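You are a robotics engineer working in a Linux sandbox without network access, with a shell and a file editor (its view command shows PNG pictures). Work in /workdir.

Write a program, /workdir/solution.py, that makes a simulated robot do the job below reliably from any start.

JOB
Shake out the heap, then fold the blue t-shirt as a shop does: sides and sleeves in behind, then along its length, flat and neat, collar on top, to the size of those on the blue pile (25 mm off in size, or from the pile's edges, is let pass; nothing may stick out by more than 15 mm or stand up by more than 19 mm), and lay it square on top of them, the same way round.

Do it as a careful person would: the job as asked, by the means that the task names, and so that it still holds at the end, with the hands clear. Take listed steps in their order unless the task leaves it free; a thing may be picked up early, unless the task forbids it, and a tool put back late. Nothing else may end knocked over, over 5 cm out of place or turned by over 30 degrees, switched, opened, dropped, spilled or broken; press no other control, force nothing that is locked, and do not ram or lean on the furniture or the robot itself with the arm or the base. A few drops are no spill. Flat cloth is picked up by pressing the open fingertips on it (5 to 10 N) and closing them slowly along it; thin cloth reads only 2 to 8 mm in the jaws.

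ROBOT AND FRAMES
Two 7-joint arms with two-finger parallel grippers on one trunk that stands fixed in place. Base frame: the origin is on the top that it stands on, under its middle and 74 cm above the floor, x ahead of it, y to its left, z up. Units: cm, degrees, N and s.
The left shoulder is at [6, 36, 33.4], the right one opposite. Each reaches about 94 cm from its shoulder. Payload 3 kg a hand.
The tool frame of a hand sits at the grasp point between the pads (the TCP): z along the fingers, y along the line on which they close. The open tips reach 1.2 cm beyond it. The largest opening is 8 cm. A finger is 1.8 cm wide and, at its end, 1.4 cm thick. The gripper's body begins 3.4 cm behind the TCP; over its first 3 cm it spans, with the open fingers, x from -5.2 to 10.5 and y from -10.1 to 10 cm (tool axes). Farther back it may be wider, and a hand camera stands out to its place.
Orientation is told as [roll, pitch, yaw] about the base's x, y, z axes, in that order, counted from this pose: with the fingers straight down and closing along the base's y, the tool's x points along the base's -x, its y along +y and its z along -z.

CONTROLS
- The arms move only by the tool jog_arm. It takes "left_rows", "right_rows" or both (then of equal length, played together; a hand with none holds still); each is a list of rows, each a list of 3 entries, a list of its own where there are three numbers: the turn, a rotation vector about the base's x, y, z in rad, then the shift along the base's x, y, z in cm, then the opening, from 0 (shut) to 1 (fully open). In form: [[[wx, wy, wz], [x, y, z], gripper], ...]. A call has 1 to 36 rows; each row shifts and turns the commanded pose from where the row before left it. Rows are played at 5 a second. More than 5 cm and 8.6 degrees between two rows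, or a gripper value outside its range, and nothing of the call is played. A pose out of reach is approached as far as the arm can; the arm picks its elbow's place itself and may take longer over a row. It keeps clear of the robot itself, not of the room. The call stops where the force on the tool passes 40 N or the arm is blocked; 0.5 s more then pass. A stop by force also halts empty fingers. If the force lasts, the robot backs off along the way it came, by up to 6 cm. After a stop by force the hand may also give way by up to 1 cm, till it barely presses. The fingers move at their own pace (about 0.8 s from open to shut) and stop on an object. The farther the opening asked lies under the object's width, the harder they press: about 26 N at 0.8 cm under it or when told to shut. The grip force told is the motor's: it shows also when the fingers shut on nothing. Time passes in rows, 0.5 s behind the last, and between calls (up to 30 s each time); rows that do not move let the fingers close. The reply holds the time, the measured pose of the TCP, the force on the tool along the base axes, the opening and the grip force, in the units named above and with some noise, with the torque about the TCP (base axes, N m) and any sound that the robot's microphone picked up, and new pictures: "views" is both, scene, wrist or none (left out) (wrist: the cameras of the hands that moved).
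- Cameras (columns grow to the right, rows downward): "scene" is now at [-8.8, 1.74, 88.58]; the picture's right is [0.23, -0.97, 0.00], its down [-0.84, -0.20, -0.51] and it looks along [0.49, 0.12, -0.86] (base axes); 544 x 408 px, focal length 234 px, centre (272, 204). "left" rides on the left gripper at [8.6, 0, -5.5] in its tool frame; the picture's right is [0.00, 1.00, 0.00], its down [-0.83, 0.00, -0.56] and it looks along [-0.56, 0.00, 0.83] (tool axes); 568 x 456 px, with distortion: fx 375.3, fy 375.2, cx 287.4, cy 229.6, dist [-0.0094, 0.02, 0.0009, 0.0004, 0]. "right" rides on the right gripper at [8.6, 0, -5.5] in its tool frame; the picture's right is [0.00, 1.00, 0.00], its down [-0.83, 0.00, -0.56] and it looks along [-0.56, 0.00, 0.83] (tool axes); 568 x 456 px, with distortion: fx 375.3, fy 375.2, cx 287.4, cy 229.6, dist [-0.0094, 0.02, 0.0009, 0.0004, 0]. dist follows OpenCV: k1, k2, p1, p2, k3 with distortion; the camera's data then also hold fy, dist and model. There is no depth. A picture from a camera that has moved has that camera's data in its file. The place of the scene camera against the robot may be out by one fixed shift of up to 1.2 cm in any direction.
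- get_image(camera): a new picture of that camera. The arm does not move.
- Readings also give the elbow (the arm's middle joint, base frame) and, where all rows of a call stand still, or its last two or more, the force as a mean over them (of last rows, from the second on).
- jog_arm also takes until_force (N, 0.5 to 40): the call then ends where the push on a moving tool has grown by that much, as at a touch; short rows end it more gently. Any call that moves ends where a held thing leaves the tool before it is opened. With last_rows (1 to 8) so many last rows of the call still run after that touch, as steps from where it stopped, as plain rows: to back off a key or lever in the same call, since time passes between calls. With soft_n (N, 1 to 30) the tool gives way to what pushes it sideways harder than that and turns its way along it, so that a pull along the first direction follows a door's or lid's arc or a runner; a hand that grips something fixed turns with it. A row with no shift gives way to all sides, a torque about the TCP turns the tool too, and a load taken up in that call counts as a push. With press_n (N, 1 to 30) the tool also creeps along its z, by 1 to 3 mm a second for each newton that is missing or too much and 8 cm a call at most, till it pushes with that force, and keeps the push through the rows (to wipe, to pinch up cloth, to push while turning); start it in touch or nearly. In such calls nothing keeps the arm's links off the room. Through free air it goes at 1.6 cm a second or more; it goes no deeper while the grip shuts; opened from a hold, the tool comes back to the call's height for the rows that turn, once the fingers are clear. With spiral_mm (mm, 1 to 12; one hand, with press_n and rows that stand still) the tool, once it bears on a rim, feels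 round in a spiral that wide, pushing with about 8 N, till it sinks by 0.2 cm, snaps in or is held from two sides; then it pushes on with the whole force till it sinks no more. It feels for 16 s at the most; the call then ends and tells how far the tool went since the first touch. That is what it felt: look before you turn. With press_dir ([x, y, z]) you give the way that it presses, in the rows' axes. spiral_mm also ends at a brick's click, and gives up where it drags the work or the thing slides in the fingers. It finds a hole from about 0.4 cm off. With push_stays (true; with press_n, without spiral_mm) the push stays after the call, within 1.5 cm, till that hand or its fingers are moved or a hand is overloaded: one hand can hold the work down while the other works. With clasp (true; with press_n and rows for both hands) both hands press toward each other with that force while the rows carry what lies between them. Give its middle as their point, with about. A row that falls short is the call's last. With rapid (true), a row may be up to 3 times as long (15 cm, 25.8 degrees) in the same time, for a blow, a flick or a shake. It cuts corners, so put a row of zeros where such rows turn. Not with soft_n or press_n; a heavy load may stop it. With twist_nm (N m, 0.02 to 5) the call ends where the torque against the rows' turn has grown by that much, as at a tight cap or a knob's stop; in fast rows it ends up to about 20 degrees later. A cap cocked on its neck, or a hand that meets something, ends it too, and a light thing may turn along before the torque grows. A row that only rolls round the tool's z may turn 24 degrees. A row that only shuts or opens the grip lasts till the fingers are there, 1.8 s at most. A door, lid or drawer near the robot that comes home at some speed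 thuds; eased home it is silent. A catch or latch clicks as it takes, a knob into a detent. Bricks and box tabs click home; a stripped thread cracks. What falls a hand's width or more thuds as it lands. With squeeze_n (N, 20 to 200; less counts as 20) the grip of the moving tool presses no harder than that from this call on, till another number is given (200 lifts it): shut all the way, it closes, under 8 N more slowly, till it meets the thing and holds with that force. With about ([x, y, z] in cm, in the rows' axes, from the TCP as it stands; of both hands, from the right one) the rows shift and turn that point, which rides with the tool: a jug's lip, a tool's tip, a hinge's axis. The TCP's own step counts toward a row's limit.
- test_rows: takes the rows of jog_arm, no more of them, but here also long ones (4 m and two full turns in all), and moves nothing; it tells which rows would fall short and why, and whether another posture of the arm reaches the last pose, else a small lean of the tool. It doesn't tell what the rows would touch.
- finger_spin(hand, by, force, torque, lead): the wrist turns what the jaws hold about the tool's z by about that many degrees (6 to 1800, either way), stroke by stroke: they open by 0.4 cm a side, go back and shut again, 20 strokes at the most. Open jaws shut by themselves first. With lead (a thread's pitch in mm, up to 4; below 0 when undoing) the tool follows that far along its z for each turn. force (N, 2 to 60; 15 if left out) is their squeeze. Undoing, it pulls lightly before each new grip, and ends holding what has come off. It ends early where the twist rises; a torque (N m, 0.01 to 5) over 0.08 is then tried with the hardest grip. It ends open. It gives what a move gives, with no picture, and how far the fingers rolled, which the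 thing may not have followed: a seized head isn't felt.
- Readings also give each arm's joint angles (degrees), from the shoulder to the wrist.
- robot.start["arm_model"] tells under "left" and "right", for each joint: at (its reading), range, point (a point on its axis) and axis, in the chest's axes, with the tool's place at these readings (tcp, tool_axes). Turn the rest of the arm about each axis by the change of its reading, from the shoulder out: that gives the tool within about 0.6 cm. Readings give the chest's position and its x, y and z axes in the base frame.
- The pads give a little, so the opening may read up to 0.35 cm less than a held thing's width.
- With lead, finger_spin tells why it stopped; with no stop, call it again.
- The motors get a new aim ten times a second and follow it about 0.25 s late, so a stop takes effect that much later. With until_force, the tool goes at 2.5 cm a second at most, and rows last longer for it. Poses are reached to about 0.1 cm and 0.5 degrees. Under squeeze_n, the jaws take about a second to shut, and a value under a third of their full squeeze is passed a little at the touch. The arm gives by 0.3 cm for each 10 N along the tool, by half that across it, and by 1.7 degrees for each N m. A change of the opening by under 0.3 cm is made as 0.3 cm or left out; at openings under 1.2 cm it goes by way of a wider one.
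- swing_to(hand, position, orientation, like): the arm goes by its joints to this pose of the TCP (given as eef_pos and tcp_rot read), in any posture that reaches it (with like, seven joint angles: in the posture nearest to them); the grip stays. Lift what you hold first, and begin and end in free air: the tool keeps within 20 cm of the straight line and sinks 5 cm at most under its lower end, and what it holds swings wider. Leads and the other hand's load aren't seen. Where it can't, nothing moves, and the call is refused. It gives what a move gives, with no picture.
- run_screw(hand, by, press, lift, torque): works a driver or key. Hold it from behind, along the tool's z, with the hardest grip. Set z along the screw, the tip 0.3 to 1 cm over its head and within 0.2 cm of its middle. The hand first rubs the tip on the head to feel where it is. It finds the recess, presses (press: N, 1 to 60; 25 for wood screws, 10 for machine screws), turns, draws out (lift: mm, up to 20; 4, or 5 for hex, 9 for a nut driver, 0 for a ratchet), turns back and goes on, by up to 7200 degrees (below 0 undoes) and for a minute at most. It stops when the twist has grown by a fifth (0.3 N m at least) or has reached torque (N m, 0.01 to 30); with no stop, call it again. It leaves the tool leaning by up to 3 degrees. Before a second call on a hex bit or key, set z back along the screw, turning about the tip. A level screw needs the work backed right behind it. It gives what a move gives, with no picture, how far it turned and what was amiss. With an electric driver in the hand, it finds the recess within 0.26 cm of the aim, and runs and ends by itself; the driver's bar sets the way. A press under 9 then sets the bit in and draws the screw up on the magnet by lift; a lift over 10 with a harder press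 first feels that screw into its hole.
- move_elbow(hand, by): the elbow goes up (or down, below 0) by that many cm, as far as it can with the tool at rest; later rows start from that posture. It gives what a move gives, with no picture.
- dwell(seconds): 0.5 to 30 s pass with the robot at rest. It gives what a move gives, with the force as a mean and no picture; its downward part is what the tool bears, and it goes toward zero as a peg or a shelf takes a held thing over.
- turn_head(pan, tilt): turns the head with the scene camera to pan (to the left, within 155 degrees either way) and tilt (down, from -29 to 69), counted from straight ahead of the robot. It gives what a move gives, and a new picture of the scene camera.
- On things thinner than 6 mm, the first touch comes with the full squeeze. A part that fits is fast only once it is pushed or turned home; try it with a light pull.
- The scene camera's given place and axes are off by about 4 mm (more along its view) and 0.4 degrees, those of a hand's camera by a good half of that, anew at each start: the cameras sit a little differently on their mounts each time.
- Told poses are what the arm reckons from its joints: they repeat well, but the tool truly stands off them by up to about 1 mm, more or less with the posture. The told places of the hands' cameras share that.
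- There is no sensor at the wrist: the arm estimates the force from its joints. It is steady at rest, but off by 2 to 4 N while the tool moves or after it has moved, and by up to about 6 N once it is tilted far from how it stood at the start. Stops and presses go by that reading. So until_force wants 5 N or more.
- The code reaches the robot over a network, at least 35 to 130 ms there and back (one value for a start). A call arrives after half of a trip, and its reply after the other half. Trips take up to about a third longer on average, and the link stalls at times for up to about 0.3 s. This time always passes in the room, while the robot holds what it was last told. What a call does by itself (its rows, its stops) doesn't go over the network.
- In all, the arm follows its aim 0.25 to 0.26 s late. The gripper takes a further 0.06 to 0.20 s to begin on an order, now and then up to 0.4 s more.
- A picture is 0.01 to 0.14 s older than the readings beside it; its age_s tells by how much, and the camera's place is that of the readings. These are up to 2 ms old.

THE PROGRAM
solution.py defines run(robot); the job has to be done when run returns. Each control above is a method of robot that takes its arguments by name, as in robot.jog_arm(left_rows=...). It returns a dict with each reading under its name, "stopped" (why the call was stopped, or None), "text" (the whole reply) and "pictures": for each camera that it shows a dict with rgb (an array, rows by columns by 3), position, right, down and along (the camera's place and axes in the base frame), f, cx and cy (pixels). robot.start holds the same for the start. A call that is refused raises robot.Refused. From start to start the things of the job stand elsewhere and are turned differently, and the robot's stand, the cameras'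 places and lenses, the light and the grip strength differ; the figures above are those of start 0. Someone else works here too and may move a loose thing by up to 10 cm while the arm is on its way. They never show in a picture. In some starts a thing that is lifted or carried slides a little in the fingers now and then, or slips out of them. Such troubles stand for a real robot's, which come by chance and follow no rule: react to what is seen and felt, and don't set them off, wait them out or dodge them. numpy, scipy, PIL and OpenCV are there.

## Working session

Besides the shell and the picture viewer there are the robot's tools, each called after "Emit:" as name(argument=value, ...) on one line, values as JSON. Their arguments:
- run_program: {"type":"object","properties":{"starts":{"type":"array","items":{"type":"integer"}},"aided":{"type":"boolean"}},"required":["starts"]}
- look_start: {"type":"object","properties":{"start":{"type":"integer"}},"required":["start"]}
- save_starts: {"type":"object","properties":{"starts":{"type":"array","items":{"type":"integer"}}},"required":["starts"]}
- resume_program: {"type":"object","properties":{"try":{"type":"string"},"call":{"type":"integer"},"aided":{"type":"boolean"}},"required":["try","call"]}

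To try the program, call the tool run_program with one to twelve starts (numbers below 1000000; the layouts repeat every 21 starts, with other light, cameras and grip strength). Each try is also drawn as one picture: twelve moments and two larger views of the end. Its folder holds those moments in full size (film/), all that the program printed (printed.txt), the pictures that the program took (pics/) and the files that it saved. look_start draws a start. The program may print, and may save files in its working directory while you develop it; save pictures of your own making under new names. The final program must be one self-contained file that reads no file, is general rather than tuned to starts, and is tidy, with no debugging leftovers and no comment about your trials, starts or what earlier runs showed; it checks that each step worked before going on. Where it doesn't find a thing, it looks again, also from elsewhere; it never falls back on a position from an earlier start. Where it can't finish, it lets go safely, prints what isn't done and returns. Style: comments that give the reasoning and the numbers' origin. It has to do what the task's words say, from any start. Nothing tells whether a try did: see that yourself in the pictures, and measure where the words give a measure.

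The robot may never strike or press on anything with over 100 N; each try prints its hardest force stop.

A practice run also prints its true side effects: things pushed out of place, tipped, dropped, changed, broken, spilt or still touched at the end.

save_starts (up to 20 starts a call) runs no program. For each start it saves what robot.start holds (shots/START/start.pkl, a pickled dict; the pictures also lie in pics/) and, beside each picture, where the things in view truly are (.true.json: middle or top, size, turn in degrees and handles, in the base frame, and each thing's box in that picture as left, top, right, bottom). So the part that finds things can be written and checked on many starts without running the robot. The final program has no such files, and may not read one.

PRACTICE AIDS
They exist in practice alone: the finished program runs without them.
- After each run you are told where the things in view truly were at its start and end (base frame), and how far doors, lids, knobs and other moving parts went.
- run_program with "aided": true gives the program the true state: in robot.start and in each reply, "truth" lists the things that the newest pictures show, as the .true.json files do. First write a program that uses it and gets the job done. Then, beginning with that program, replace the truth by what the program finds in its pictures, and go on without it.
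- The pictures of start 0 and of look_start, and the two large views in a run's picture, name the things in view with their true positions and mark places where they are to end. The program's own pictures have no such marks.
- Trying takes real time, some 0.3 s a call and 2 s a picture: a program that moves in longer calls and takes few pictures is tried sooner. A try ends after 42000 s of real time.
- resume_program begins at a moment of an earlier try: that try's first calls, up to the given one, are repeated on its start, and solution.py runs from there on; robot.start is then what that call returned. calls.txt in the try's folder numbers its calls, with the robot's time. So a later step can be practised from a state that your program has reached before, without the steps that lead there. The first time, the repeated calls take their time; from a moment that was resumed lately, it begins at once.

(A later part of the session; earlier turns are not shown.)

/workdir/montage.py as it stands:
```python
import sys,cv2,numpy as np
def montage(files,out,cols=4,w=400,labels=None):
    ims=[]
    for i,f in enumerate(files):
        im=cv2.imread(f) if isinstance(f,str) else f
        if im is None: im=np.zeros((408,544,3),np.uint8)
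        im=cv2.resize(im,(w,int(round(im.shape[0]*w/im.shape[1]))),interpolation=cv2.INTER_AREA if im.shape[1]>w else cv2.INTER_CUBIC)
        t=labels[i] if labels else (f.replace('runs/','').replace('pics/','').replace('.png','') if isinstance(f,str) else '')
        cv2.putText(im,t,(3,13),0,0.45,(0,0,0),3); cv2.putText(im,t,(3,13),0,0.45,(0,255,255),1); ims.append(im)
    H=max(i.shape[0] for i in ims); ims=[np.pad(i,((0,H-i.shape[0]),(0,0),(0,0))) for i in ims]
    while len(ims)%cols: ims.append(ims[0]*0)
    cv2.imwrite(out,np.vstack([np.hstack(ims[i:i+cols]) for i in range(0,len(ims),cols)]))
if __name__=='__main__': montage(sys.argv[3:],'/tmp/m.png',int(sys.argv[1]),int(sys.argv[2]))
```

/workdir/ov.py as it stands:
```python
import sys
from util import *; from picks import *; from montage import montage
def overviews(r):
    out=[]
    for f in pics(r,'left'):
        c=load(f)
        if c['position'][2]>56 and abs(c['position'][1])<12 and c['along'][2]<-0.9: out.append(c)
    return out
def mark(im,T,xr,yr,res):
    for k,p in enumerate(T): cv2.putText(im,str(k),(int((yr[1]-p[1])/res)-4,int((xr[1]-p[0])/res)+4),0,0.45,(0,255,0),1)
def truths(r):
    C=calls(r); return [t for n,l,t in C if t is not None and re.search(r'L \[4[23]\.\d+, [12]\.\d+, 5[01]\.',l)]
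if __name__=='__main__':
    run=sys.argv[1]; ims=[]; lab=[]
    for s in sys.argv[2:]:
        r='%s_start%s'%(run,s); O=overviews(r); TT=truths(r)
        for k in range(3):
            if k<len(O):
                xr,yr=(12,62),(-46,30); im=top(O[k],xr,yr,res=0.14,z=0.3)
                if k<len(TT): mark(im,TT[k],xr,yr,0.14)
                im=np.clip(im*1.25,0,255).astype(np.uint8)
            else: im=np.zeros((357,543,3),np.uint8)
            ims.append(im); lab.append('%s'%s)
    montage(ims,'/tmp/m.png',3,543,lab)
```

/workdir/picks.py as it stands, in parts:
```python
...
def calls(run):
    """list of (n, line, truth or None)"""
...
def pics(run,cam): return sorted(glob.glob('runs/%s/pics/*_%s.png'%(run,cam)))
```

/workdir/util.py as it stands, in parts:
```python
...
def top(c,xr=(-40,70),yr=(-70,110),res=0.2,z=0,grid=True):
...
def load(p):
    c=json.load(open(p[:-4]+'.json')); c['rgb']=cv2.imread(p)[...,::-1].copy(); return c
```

View /tmp/m.png

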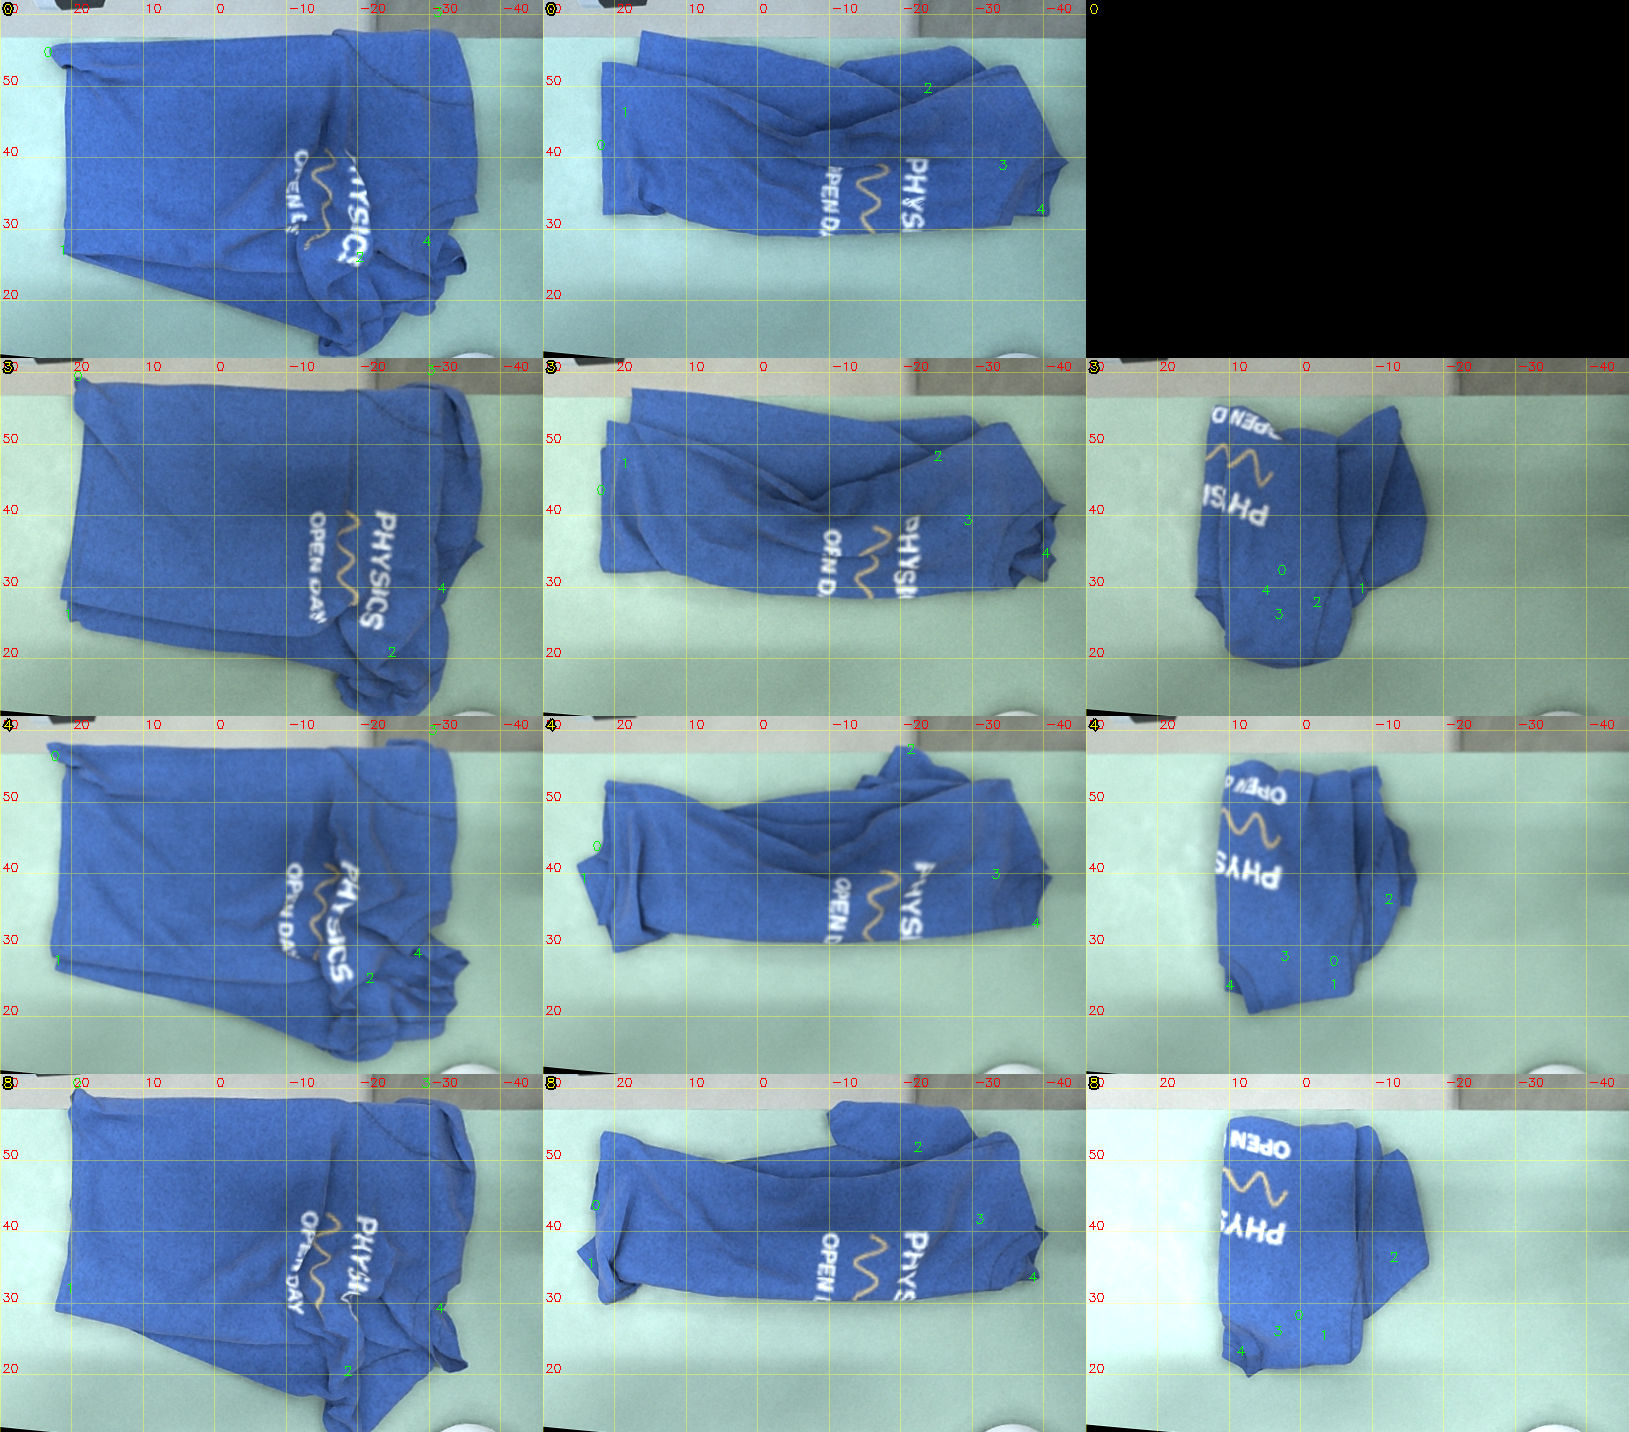

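```bash
cd /workdir && python3 - <<'EOF'
from ov import *
ims=[];lab=[]
def br(im,g=1.4): return np.clip(im*g,0,255).astype(np.uint8)
for s,k in ((0,0),(0,1),(5,0),(5,1),(11,0),(11,1)):
    r='010_start%d'%s; O=overviews(r); TT=truths(r); xr,yr=(16,60),(-46,-2)
    im=br(top(O[k],xr,yr,res=0.085,z=0.3)); mark(im,TT[k],xr,yr,0.085); ims.append(im); lab.append(r)
montage(ims,'/tmp/m.png',3,518,lab)
EOF
ls runs/010_start8/pics | grep png | tr '\n' ' '; ./lg 010_start8 150 | grep -v truth | tail -42 | sed -E 's/ F \[[^]]*\]//g'
```

```text
000_left.png 000_right.png 000_scene.png 001_scene.png 002_left.png 002_right.png 011_scene.png 012_left.png 012_right.png 012_scene.png 015_scene.png 019_scene.png 021_scene.png 023_scene.png 024_right.png 024_scene.png 027_scene.png 029_scene.png 031_scene.png 033_scene.png 035_left.png 035_right.png 035_scene.png 039_left.png 039_right.png 039_scene.png 040_scene.png 041_scene.png 042_scene.png 044_left.png 044_right.png 044_scene.png 050_left.png 050_right.png 050_scene.png 051_scene.png 052_scene.png 053_scene.png 054_scene.png 056_left.png 056_right.png 056_scene.png apex [18.25  9.5 ] [20.2  6.7  0.1]
22 jog_arm t=50.9 real=26 L [52.99,30.89,9.07] [0,-10,-90] 0.4 R [19.87,8.16,7.03] [0,0,50] 7.98 
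23 jog_arm t=52.0 real=18 L [53.0,30.91,9.07] [0,-10,-90] 0.4 R [19.99,8.11,1.47] [0,0,50] 7.96 
24 jog_arm t=57.6 real=123 L [53.0,30.9,9.07] [0,-10,-90] 0.4 R [20.04,8.08,1.44] [0,0,50] 0.65 
  held {'left': (0,1.4),'right': (3,1.4)} t 57.6
25 jog_arm t=61.0 real=87 L [47.93,18.98,59.97] [-10,-20,-88] 0.4 R [47.91,-26.95,69.74] [6,-21,90] 0.63 
26 jog_arm t=63.9 real=52 L [47.97,23.14,59.93] [-10,-20,-88] 0.4 R [47.95,-31.03,69.68] [6,-21,90] 0.63 stopped in
side span 54.2
27 jog_arm t=64.7 real=15 L [47.94,21.93,60.07] [-10,-20,-88] 0.4 R [47.99,-29.93,69.98] [6,-21,90] 0.63 
28 jog_arm t=67.5 real=49 L [47.98,21.93,60.02] [-11,-20,-88] 0.4 R [47.97,-29.91,70.09] [6,-21,90] 0.63 
  held {'left': (0,1.3),'right': (3,1.5)} t 67.5
print 0.016
   posture right 5 -> 24.20 of 24  [ 18  -7 -19  71  21 121 -82] [  1  -7  -4  71  23 121 -83]
29 swing_to t=69.0 real=18 L [48.0,21.9,60.02] [-11,-20,-88] 0.4 R [47.92,-29.87,70.03] [6,-21,90] 0.63 
30 jog_arm t=74.4 real=112 L [52.04,21.81,2.95] [-25,0,-90] 0.4 R [62.02,-29.82,3.03] [25,0,90] 0.63 
31 jog_arm t=76.5 real=32 L [56.03,21.89,15.03] [-25,0,-90] 3.99 R [66.06,-29.83,15.11] [25,0,90] 4.01 
32 jog_arm t=79.7 real=16 L [43.07,1.99,50.92] [-9,28,-5] 7.98 R [50.05,-38.03,25.99] [10,0,90] 8.0 
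seam [-0.   58.36] rms 0.12
line [ 49.91350601 -36.00089249] [49.82866635 19.75088058] length 55.8
33 jog_arm t=81.6 real=1 L [49.81,18.13,22.13] [0,0,-90] 7.98 R [49.9,-34.39,22.02] [0,0,90] 8.0 
34 jog_arm t=82.7 real=1 L [49.85,18.09,6.99] [0,0,-90] 7.98 R [49.92,-34.46,6.98] [0,0,90] 8.0 
35 jog_arm t=83.7 real=8 L [49.89,18.15,1.59] [0,0,-90] 7.98 R [50.01,-34.4,1.55] [0,0,90] 8.0 
36 jog_arm t=86.6 real=55 L [49.94,18.1,1.6] [0,0,-90] 0.55 R [49.97,-34.44,1.56] [0,0,90] 0.44 
line pinch 1.0 0.55 0.44
37 jog_arm t=89.7 real=64 L [52.84,19.64,51.68] [0,0,-90] 0.55 R [52.95,-33.5,51.82] [0,0,90] 0.44 
38 jog_arm t=92.1 real=57 L [25.01,19.51,24.02] [-40,0,-90] 0.55 R [24.98,-33.47,23.91] [40,0,90] 0.44 
39 jog_arm t=95.4 real=77 L [51.0,19.47,2.87] [-31,0,-90] 0.55 R [50.98,-33.51,2.86] [30,0,90] 0.44 
40 jog_arm t=98.4 real=43 L [57.02,19.53,14.82] [-30,0,-90] 2.46 R [57.05,-33.56,14.86] [30,0,90] 2.44 
41 jog_arm t=100.8 real=3 L [42.95,2.03,50.96] [-9,27,-5] 8.0 R [50.02,-37.97,25.98] [10,0,90] 8.0 
strip y -40.2 25.0 x at [(31.5,56.75),(30.75,57.75),(31.0,51.5),(31.0,49.75),(32.25,51.25)]
42 jog_arm t=103.0 real=1 L [35.2,2.07,26.03] [0,3,0] 8.0 R [49.65,-28.01,24.04] [6,-8,140] 8.0 
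43 jog_arm t=104.4 real=1 L [35.19,2.08,26.03] [0,3,0] 8.0 R [49.65,-9.88,18.02] [0,-15,180] 8.0 
44 jog_arm t=106.5 real=1 L [32.07,-6.09,7.07] [0,-5,0] 8.0 R [49.65,-5.92,7.02] [0,-15,180] 8.0 
45 jog_arm t=107.7 real=16 L [32.06,-5.9,1.78] [0,-5,0] 7.98 R [49.63,-5.96,1.63] [0,-15,180] 8.0 
46 jog_arm t=113.3 real=148 L [32.12,-5.95,1.74] [0,-5,0] 0.73 R [49.59,-5.95,1.63] [0,-15,180] 0.67 
middle pinch 0.73 0.67 w 17.5
47 jog_arm t=115.6 real=65 L [33.86,-5.9,33.2] [0,-4,0] 0.71 R [51.65,-5.91,36.91] [0,-20,-180] 0.65 
48 jog_arm t=118.7 real=58 L [42.84,2.81,37.93] [-27,-12,-87] 0.71 R [42.96,-14.79,37.98] [26,-12,87] 0.63 
49 jog_arm t=119.7 real=16 L [39.99,8.76,38.03] [-25,-12,-87] 0.71 R [40.0,-8.71,37.97] [26,-12,87] 0.63 
50 jog_arm t=124.3 real=74 L [53.02,8.77,2.95] [-30,0,-90] 0.71 R [53.02,-8.85,3.04] [30,0,90] 0.63 
51 jog_arm t=127.2 real=24 L [59.02,8.75,14.91] [-30,0,-90] 2.42 R [59.02,-8.74,15.05] [30,0,90] 2.44 
52 jog_arm t=129.7 real=3 L [42.92,2.13,50.99] [-9,27,-5] 7.98 R [49.94,-38.06,26.02] [10,0,90] 7.96 
```

View /tmp/m.png

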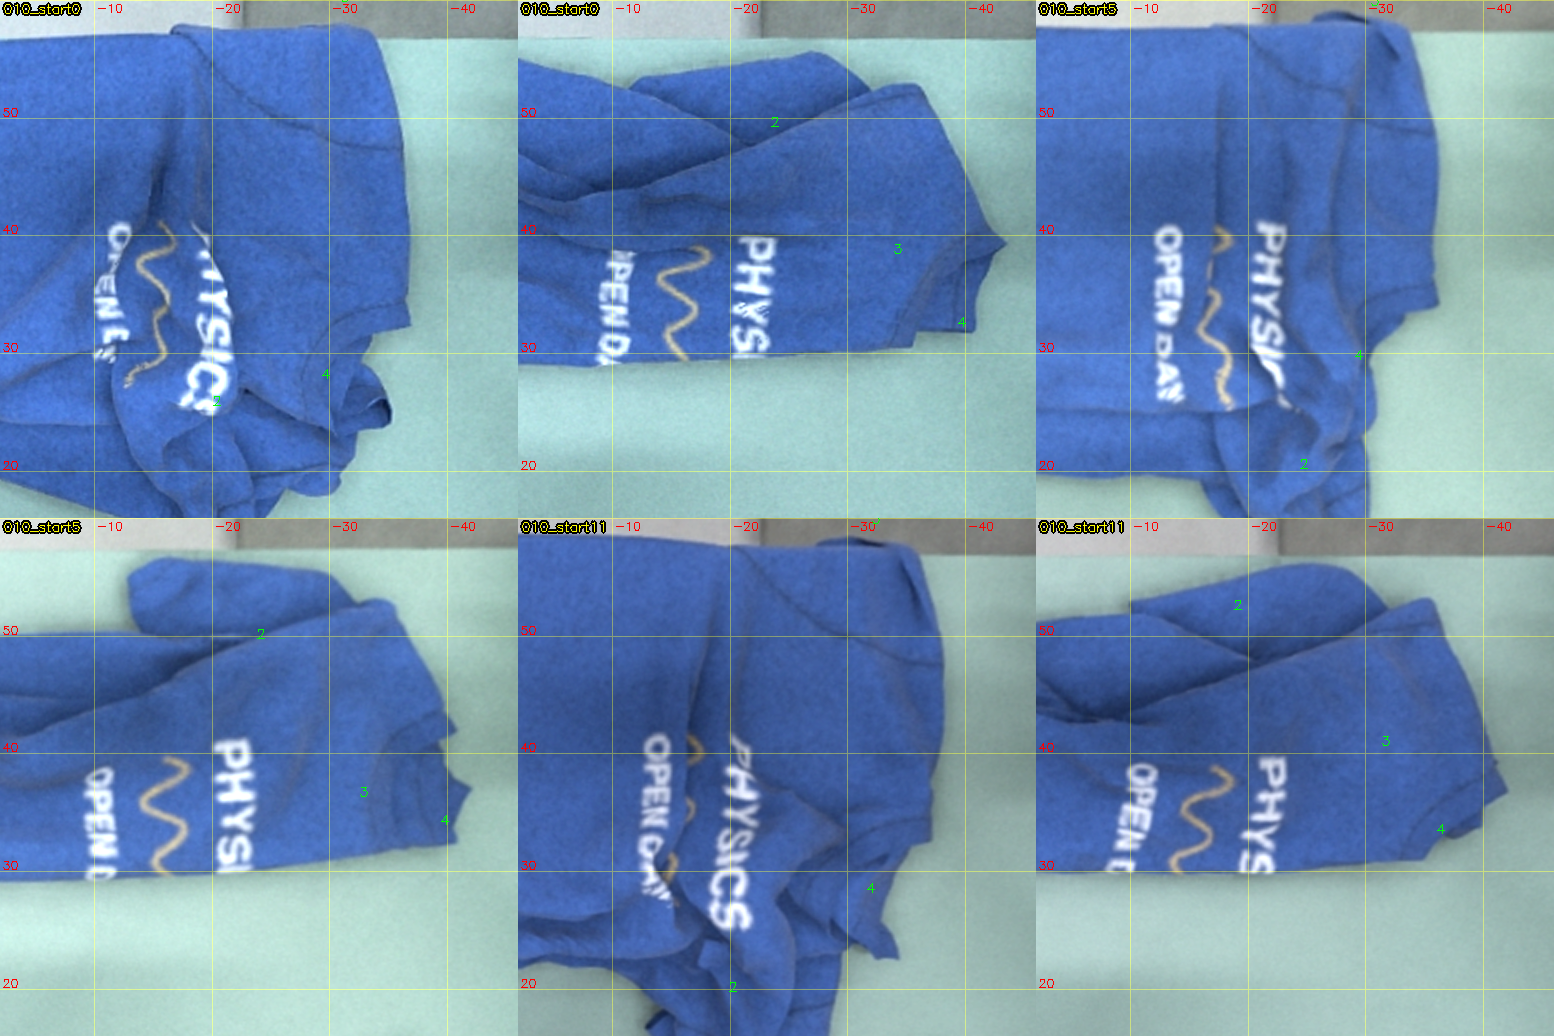

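```bash
cd /workdir && P=runs/010_start8/pics; python3 montage.py 3 544 $P/021_scene.png $P/031_scene.png $P/033_scene.png $P/040_scene.png $P/041_scene.png $P/042_scene.png $P/051_scene.png $P/053_scene.png $P/054_scene.png; cp /tmp/m.png /tmp/m1.png; python3 - <<'EOF'
from ov import *
ims=[];lab=[]
for s in (1,6,9,10):
    r='010_start%d'%s
    L=pics(r,'left'); c=load(L[2]); xr,yr=(20,62),(-28,22)
    im=top(c,xr,yr,res=0.125)
    TT=[t for n,l,t in calls(r) if t is not None]; mark(im,TT[1],xr,yr,0.125); print(s,TT[0].tolist(),TT[1].tolist())
    S=pics(r,'scene')
    ims+=[cv2.imread(S[2]),im,cv2.imread(S[6]),cv2.imread(S[7])]; lab+=[r]*4
montage(ims,'/tmp/m.png',4,400,lab)
EOF
```

```text
1 [[44.9, 6.4, 13.4], [42.1, 18.6, 35.6], [46.6, 9.6, 77.7], [43.0, 19.2, 19.0], [50.0, 6.9, 51.2]] [[46.3, -14.0, 1.1], [41.3, -17.5, 5.0], [46.2, -39.9, 39.0], [39.3, -6.2, 0.5], [49.8, -34.1, 9.5]]
6 [[45.7, 7.5, 11.7], [42.4, 18.4, 34.4], [46.3, 9.1, 78.7], [42.2, 18.6, 17.5], [50.8, 8.2, 50.0]] [[47.8, -9.8, 1.4], [41.5, -16.5, 5.6], [46.3, -39.1, 39.9], [38.2, -6.2, 0.1], [48.2, -32.6, 8.0]]
9 [[40.5, 7.5, 11.7], [45.9, 19.5, 34.4], [46.4, 9.8, 78.4], [47.5, 20.5, 18.5], [50.2, 4.9, 51.8]] [[36.7, -7.8, 0.9], [49.8, -18.3, 2.0], [46.0, -38.8, 39.2], [48.9, -2.9, 0.1], [48.9, -36.3, 9.7]]
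10 [[53.3, 10.5, 7.8], [43.2, 7.5, 30.1], [45.5, 11.0, 81.1], [44.1, 4.3, 13.0], [44.8, 17.8, 46.4]] [[53.4, 6.6, 0.2], [43.3, -23.8, 0.7], [45.5, -36.0, 39.9], [48.2, -9.5, 0.1], [39.7, -32.7, 6.9]]
```

View /tmp/m1.png

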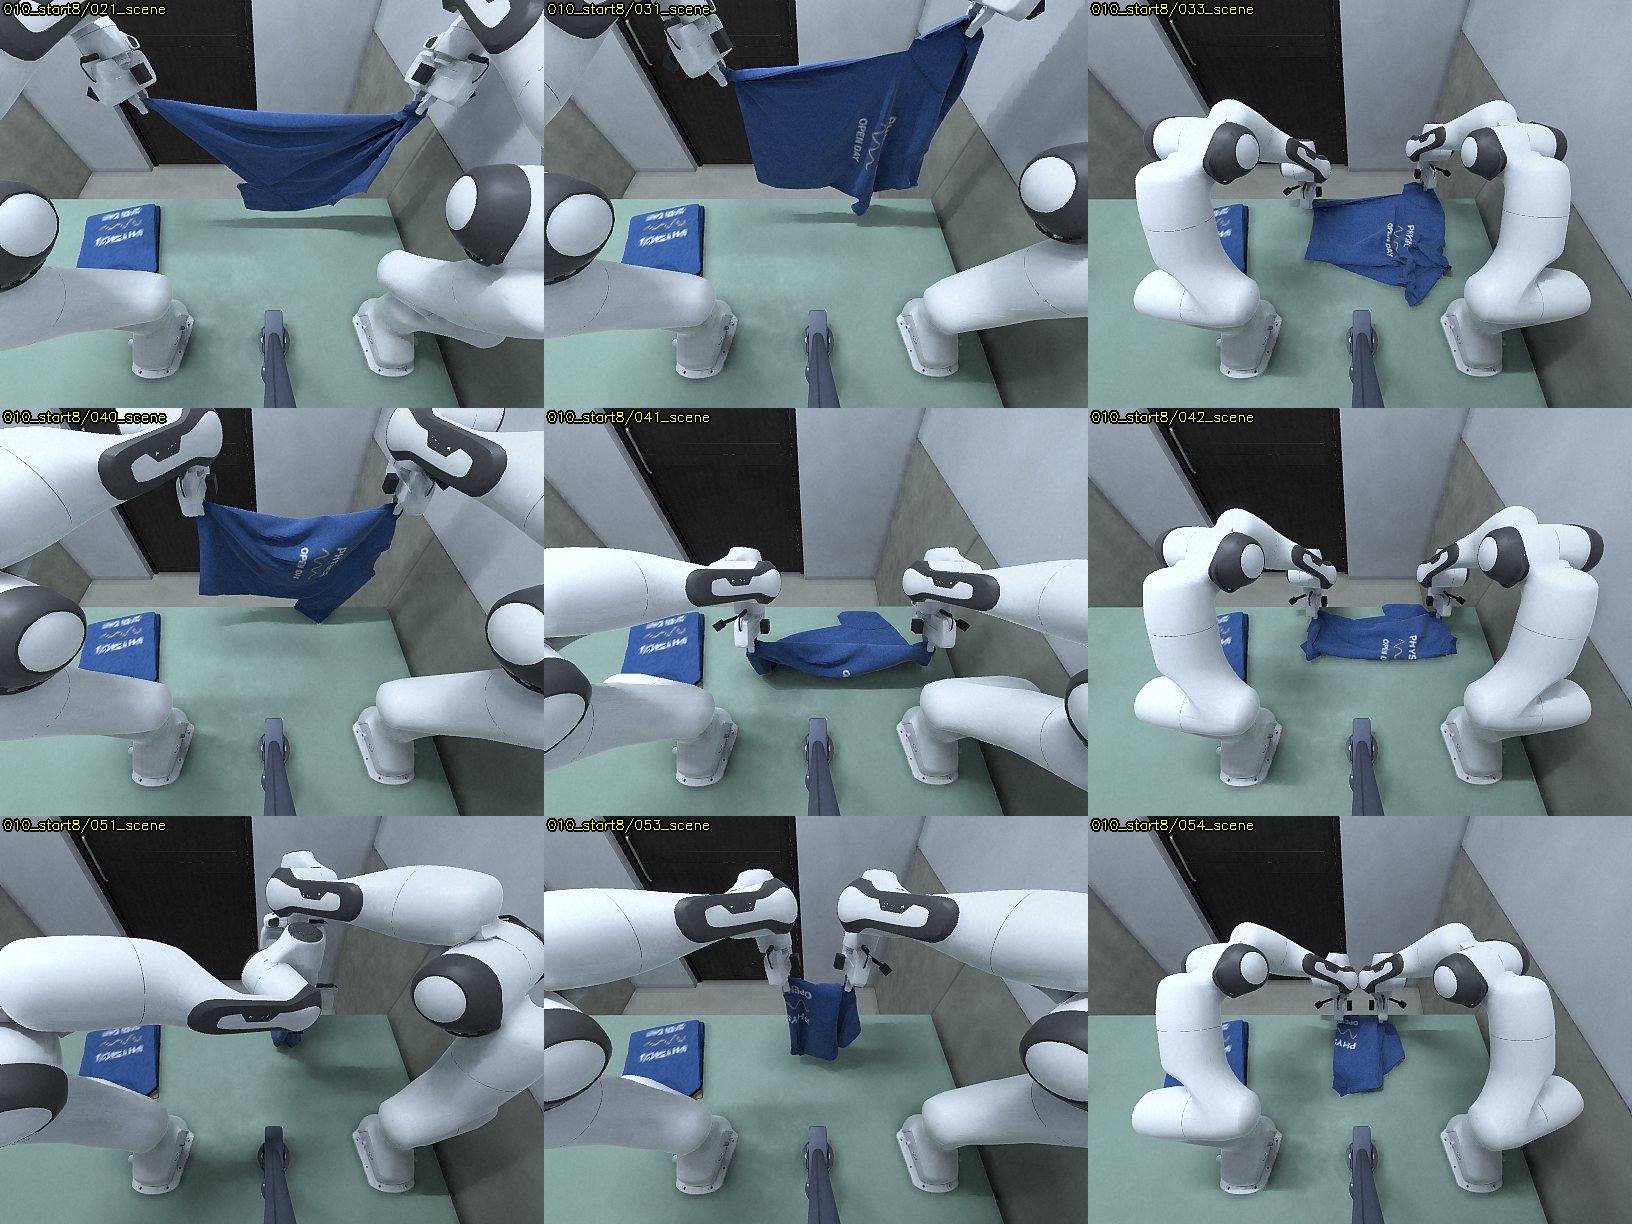

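View /tmp/m.png

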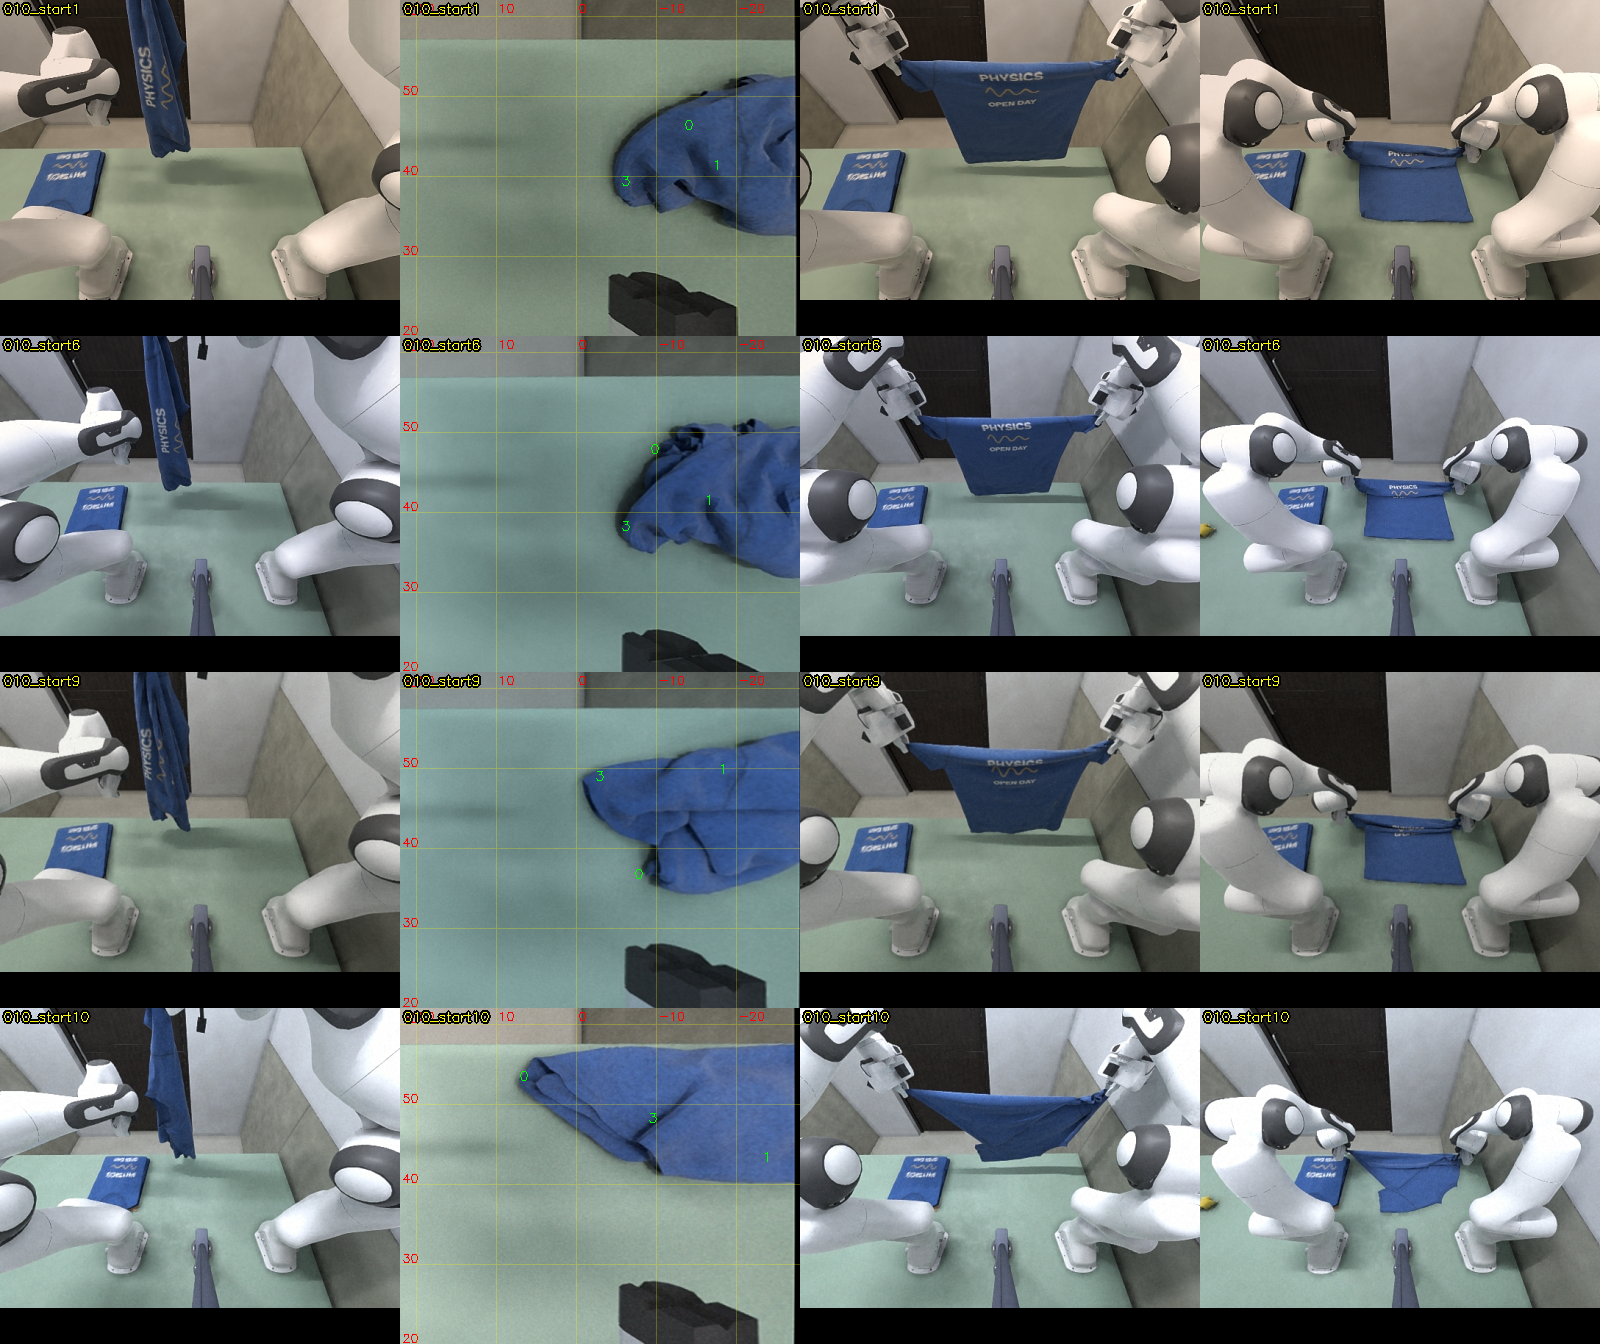

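```bash
cd /workdir && for s in 0 2 3 4 5 7 8 10 11 1 6 9; do echo -n "$s: "; grep -B3 -A4 "span" runs/010_start$s/log.txt | grep -E "span|jog_arm" | sed -E 's/.*L \[[^]]*\] \[[^]]*\] [0-9.]+ F \[[^,]*, ([^,]*),.*R \[[^]]*\] \[[^]]*\] [0-9.]+ F \[[^,]*, ([^,]*),.*/(\1 \2)/' | tr '\n' ' '; echo; done; python3 - <<'EOF'
from ov import *
ims=[];lab=[]
def br(im,g=1.4): return np.clip(im*g,0,255).astype(np.uint8)
for s in (2,3,4,7,8,10):
    k=0
    r='010_start%d'%s; O=overviews(r); TT=truths(r); xr,yr=(16,60),(-46,-2)
    im=br(top(O[k],xr,yr,res=0.085,z=0.3)); mark(im,TT[k],xr,yr,0.085); ims.append(im); lab.append(r)
montage(ims,'/tmp/m.png',3,518,lab)
EOF
```

```text
0: (-4.9 9.8) diagonal span 76.5 (-1.2 5.5) (-1.9 3.9) (-0.7 4.4) side span 55.4 (2.9 2.0) (0.8 2.7) 
2: (-5.4 4.3) diagonal span 75.9 (-2.9 0.9) (-3.4 1.8) (-4.3 3.8) side span 55.6 (-2.8 1.1) (-2.4 1.5) 
3: (-4.1 3.1) diagonal span 71.6 (-0.4 1.7) (-1.4 1.5) (-2.6 4.0) side span 52.3 (0.7 1.3) (-0.4 2.1) 
4: (-2.0 3.7) diagonal span 71.8 (-0.5 2.2) (-1.3 2.7) (-1.5 3.5) side span 53.7 (0.4 0.8) (0.2 2.2) 
5: (-4.0 1.9) diagonal span 70.7 (-2.4 -0.2) (-2.5 4.1) (-4.6 2.6) side span 52.5 (-2.4 0.9) (-3.2 1.2) 
7: (-1.3 2.5) diagonal span 68.6 (-0.4 1.2) (-1.2 1.8) (-3.8 6.0) side span 52.5 (-0.9 0.3) (-2.8 2.5) 
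8: (-3.1 0.6) diagonal span 70.8 (-2.4 -2.1) (-0.9 -1.0) (-4.0 2.1) side span 54.2 (-1.7 -0.5) (-0.3 -0.5) 
10: (-2.7 3.6) diagonal span 77.7 (-0.1 1.9) (-0.6 0.6) (-4.6 5.4) side span 55.6 (-1.7 1.4) (-2.7 2.7) 
11: (-2.6 4.7) diagonal span 71.9 (-0.8 2.1) (-1.7 1.4) (-4.3 3.8) side span 54.6 (-0.8 1.9) (-1.8 3.5) 
1: (-2.9 3.1) diagonal span 65.2 (0.3 0.1) (0.8 2.7) (-1.3 4.7) side span 48.2 (0.0 1.3) (0.1 1.4) 
6: (-2.0 2.9) diagonal span 67.7 (1.4 0.2) (0.8 -0.8) (-5.9 8.2) side span 47.6 (-1.3 3.8) (-2.6 4.7) 
9: (-3.1 2.2) diagonal span 68.5 (1.1 -1.0) (-2.1 1.7) (-4.8 3.1) side span 47.4 (-1.4 1.9) (-2.6 1.0) 
```

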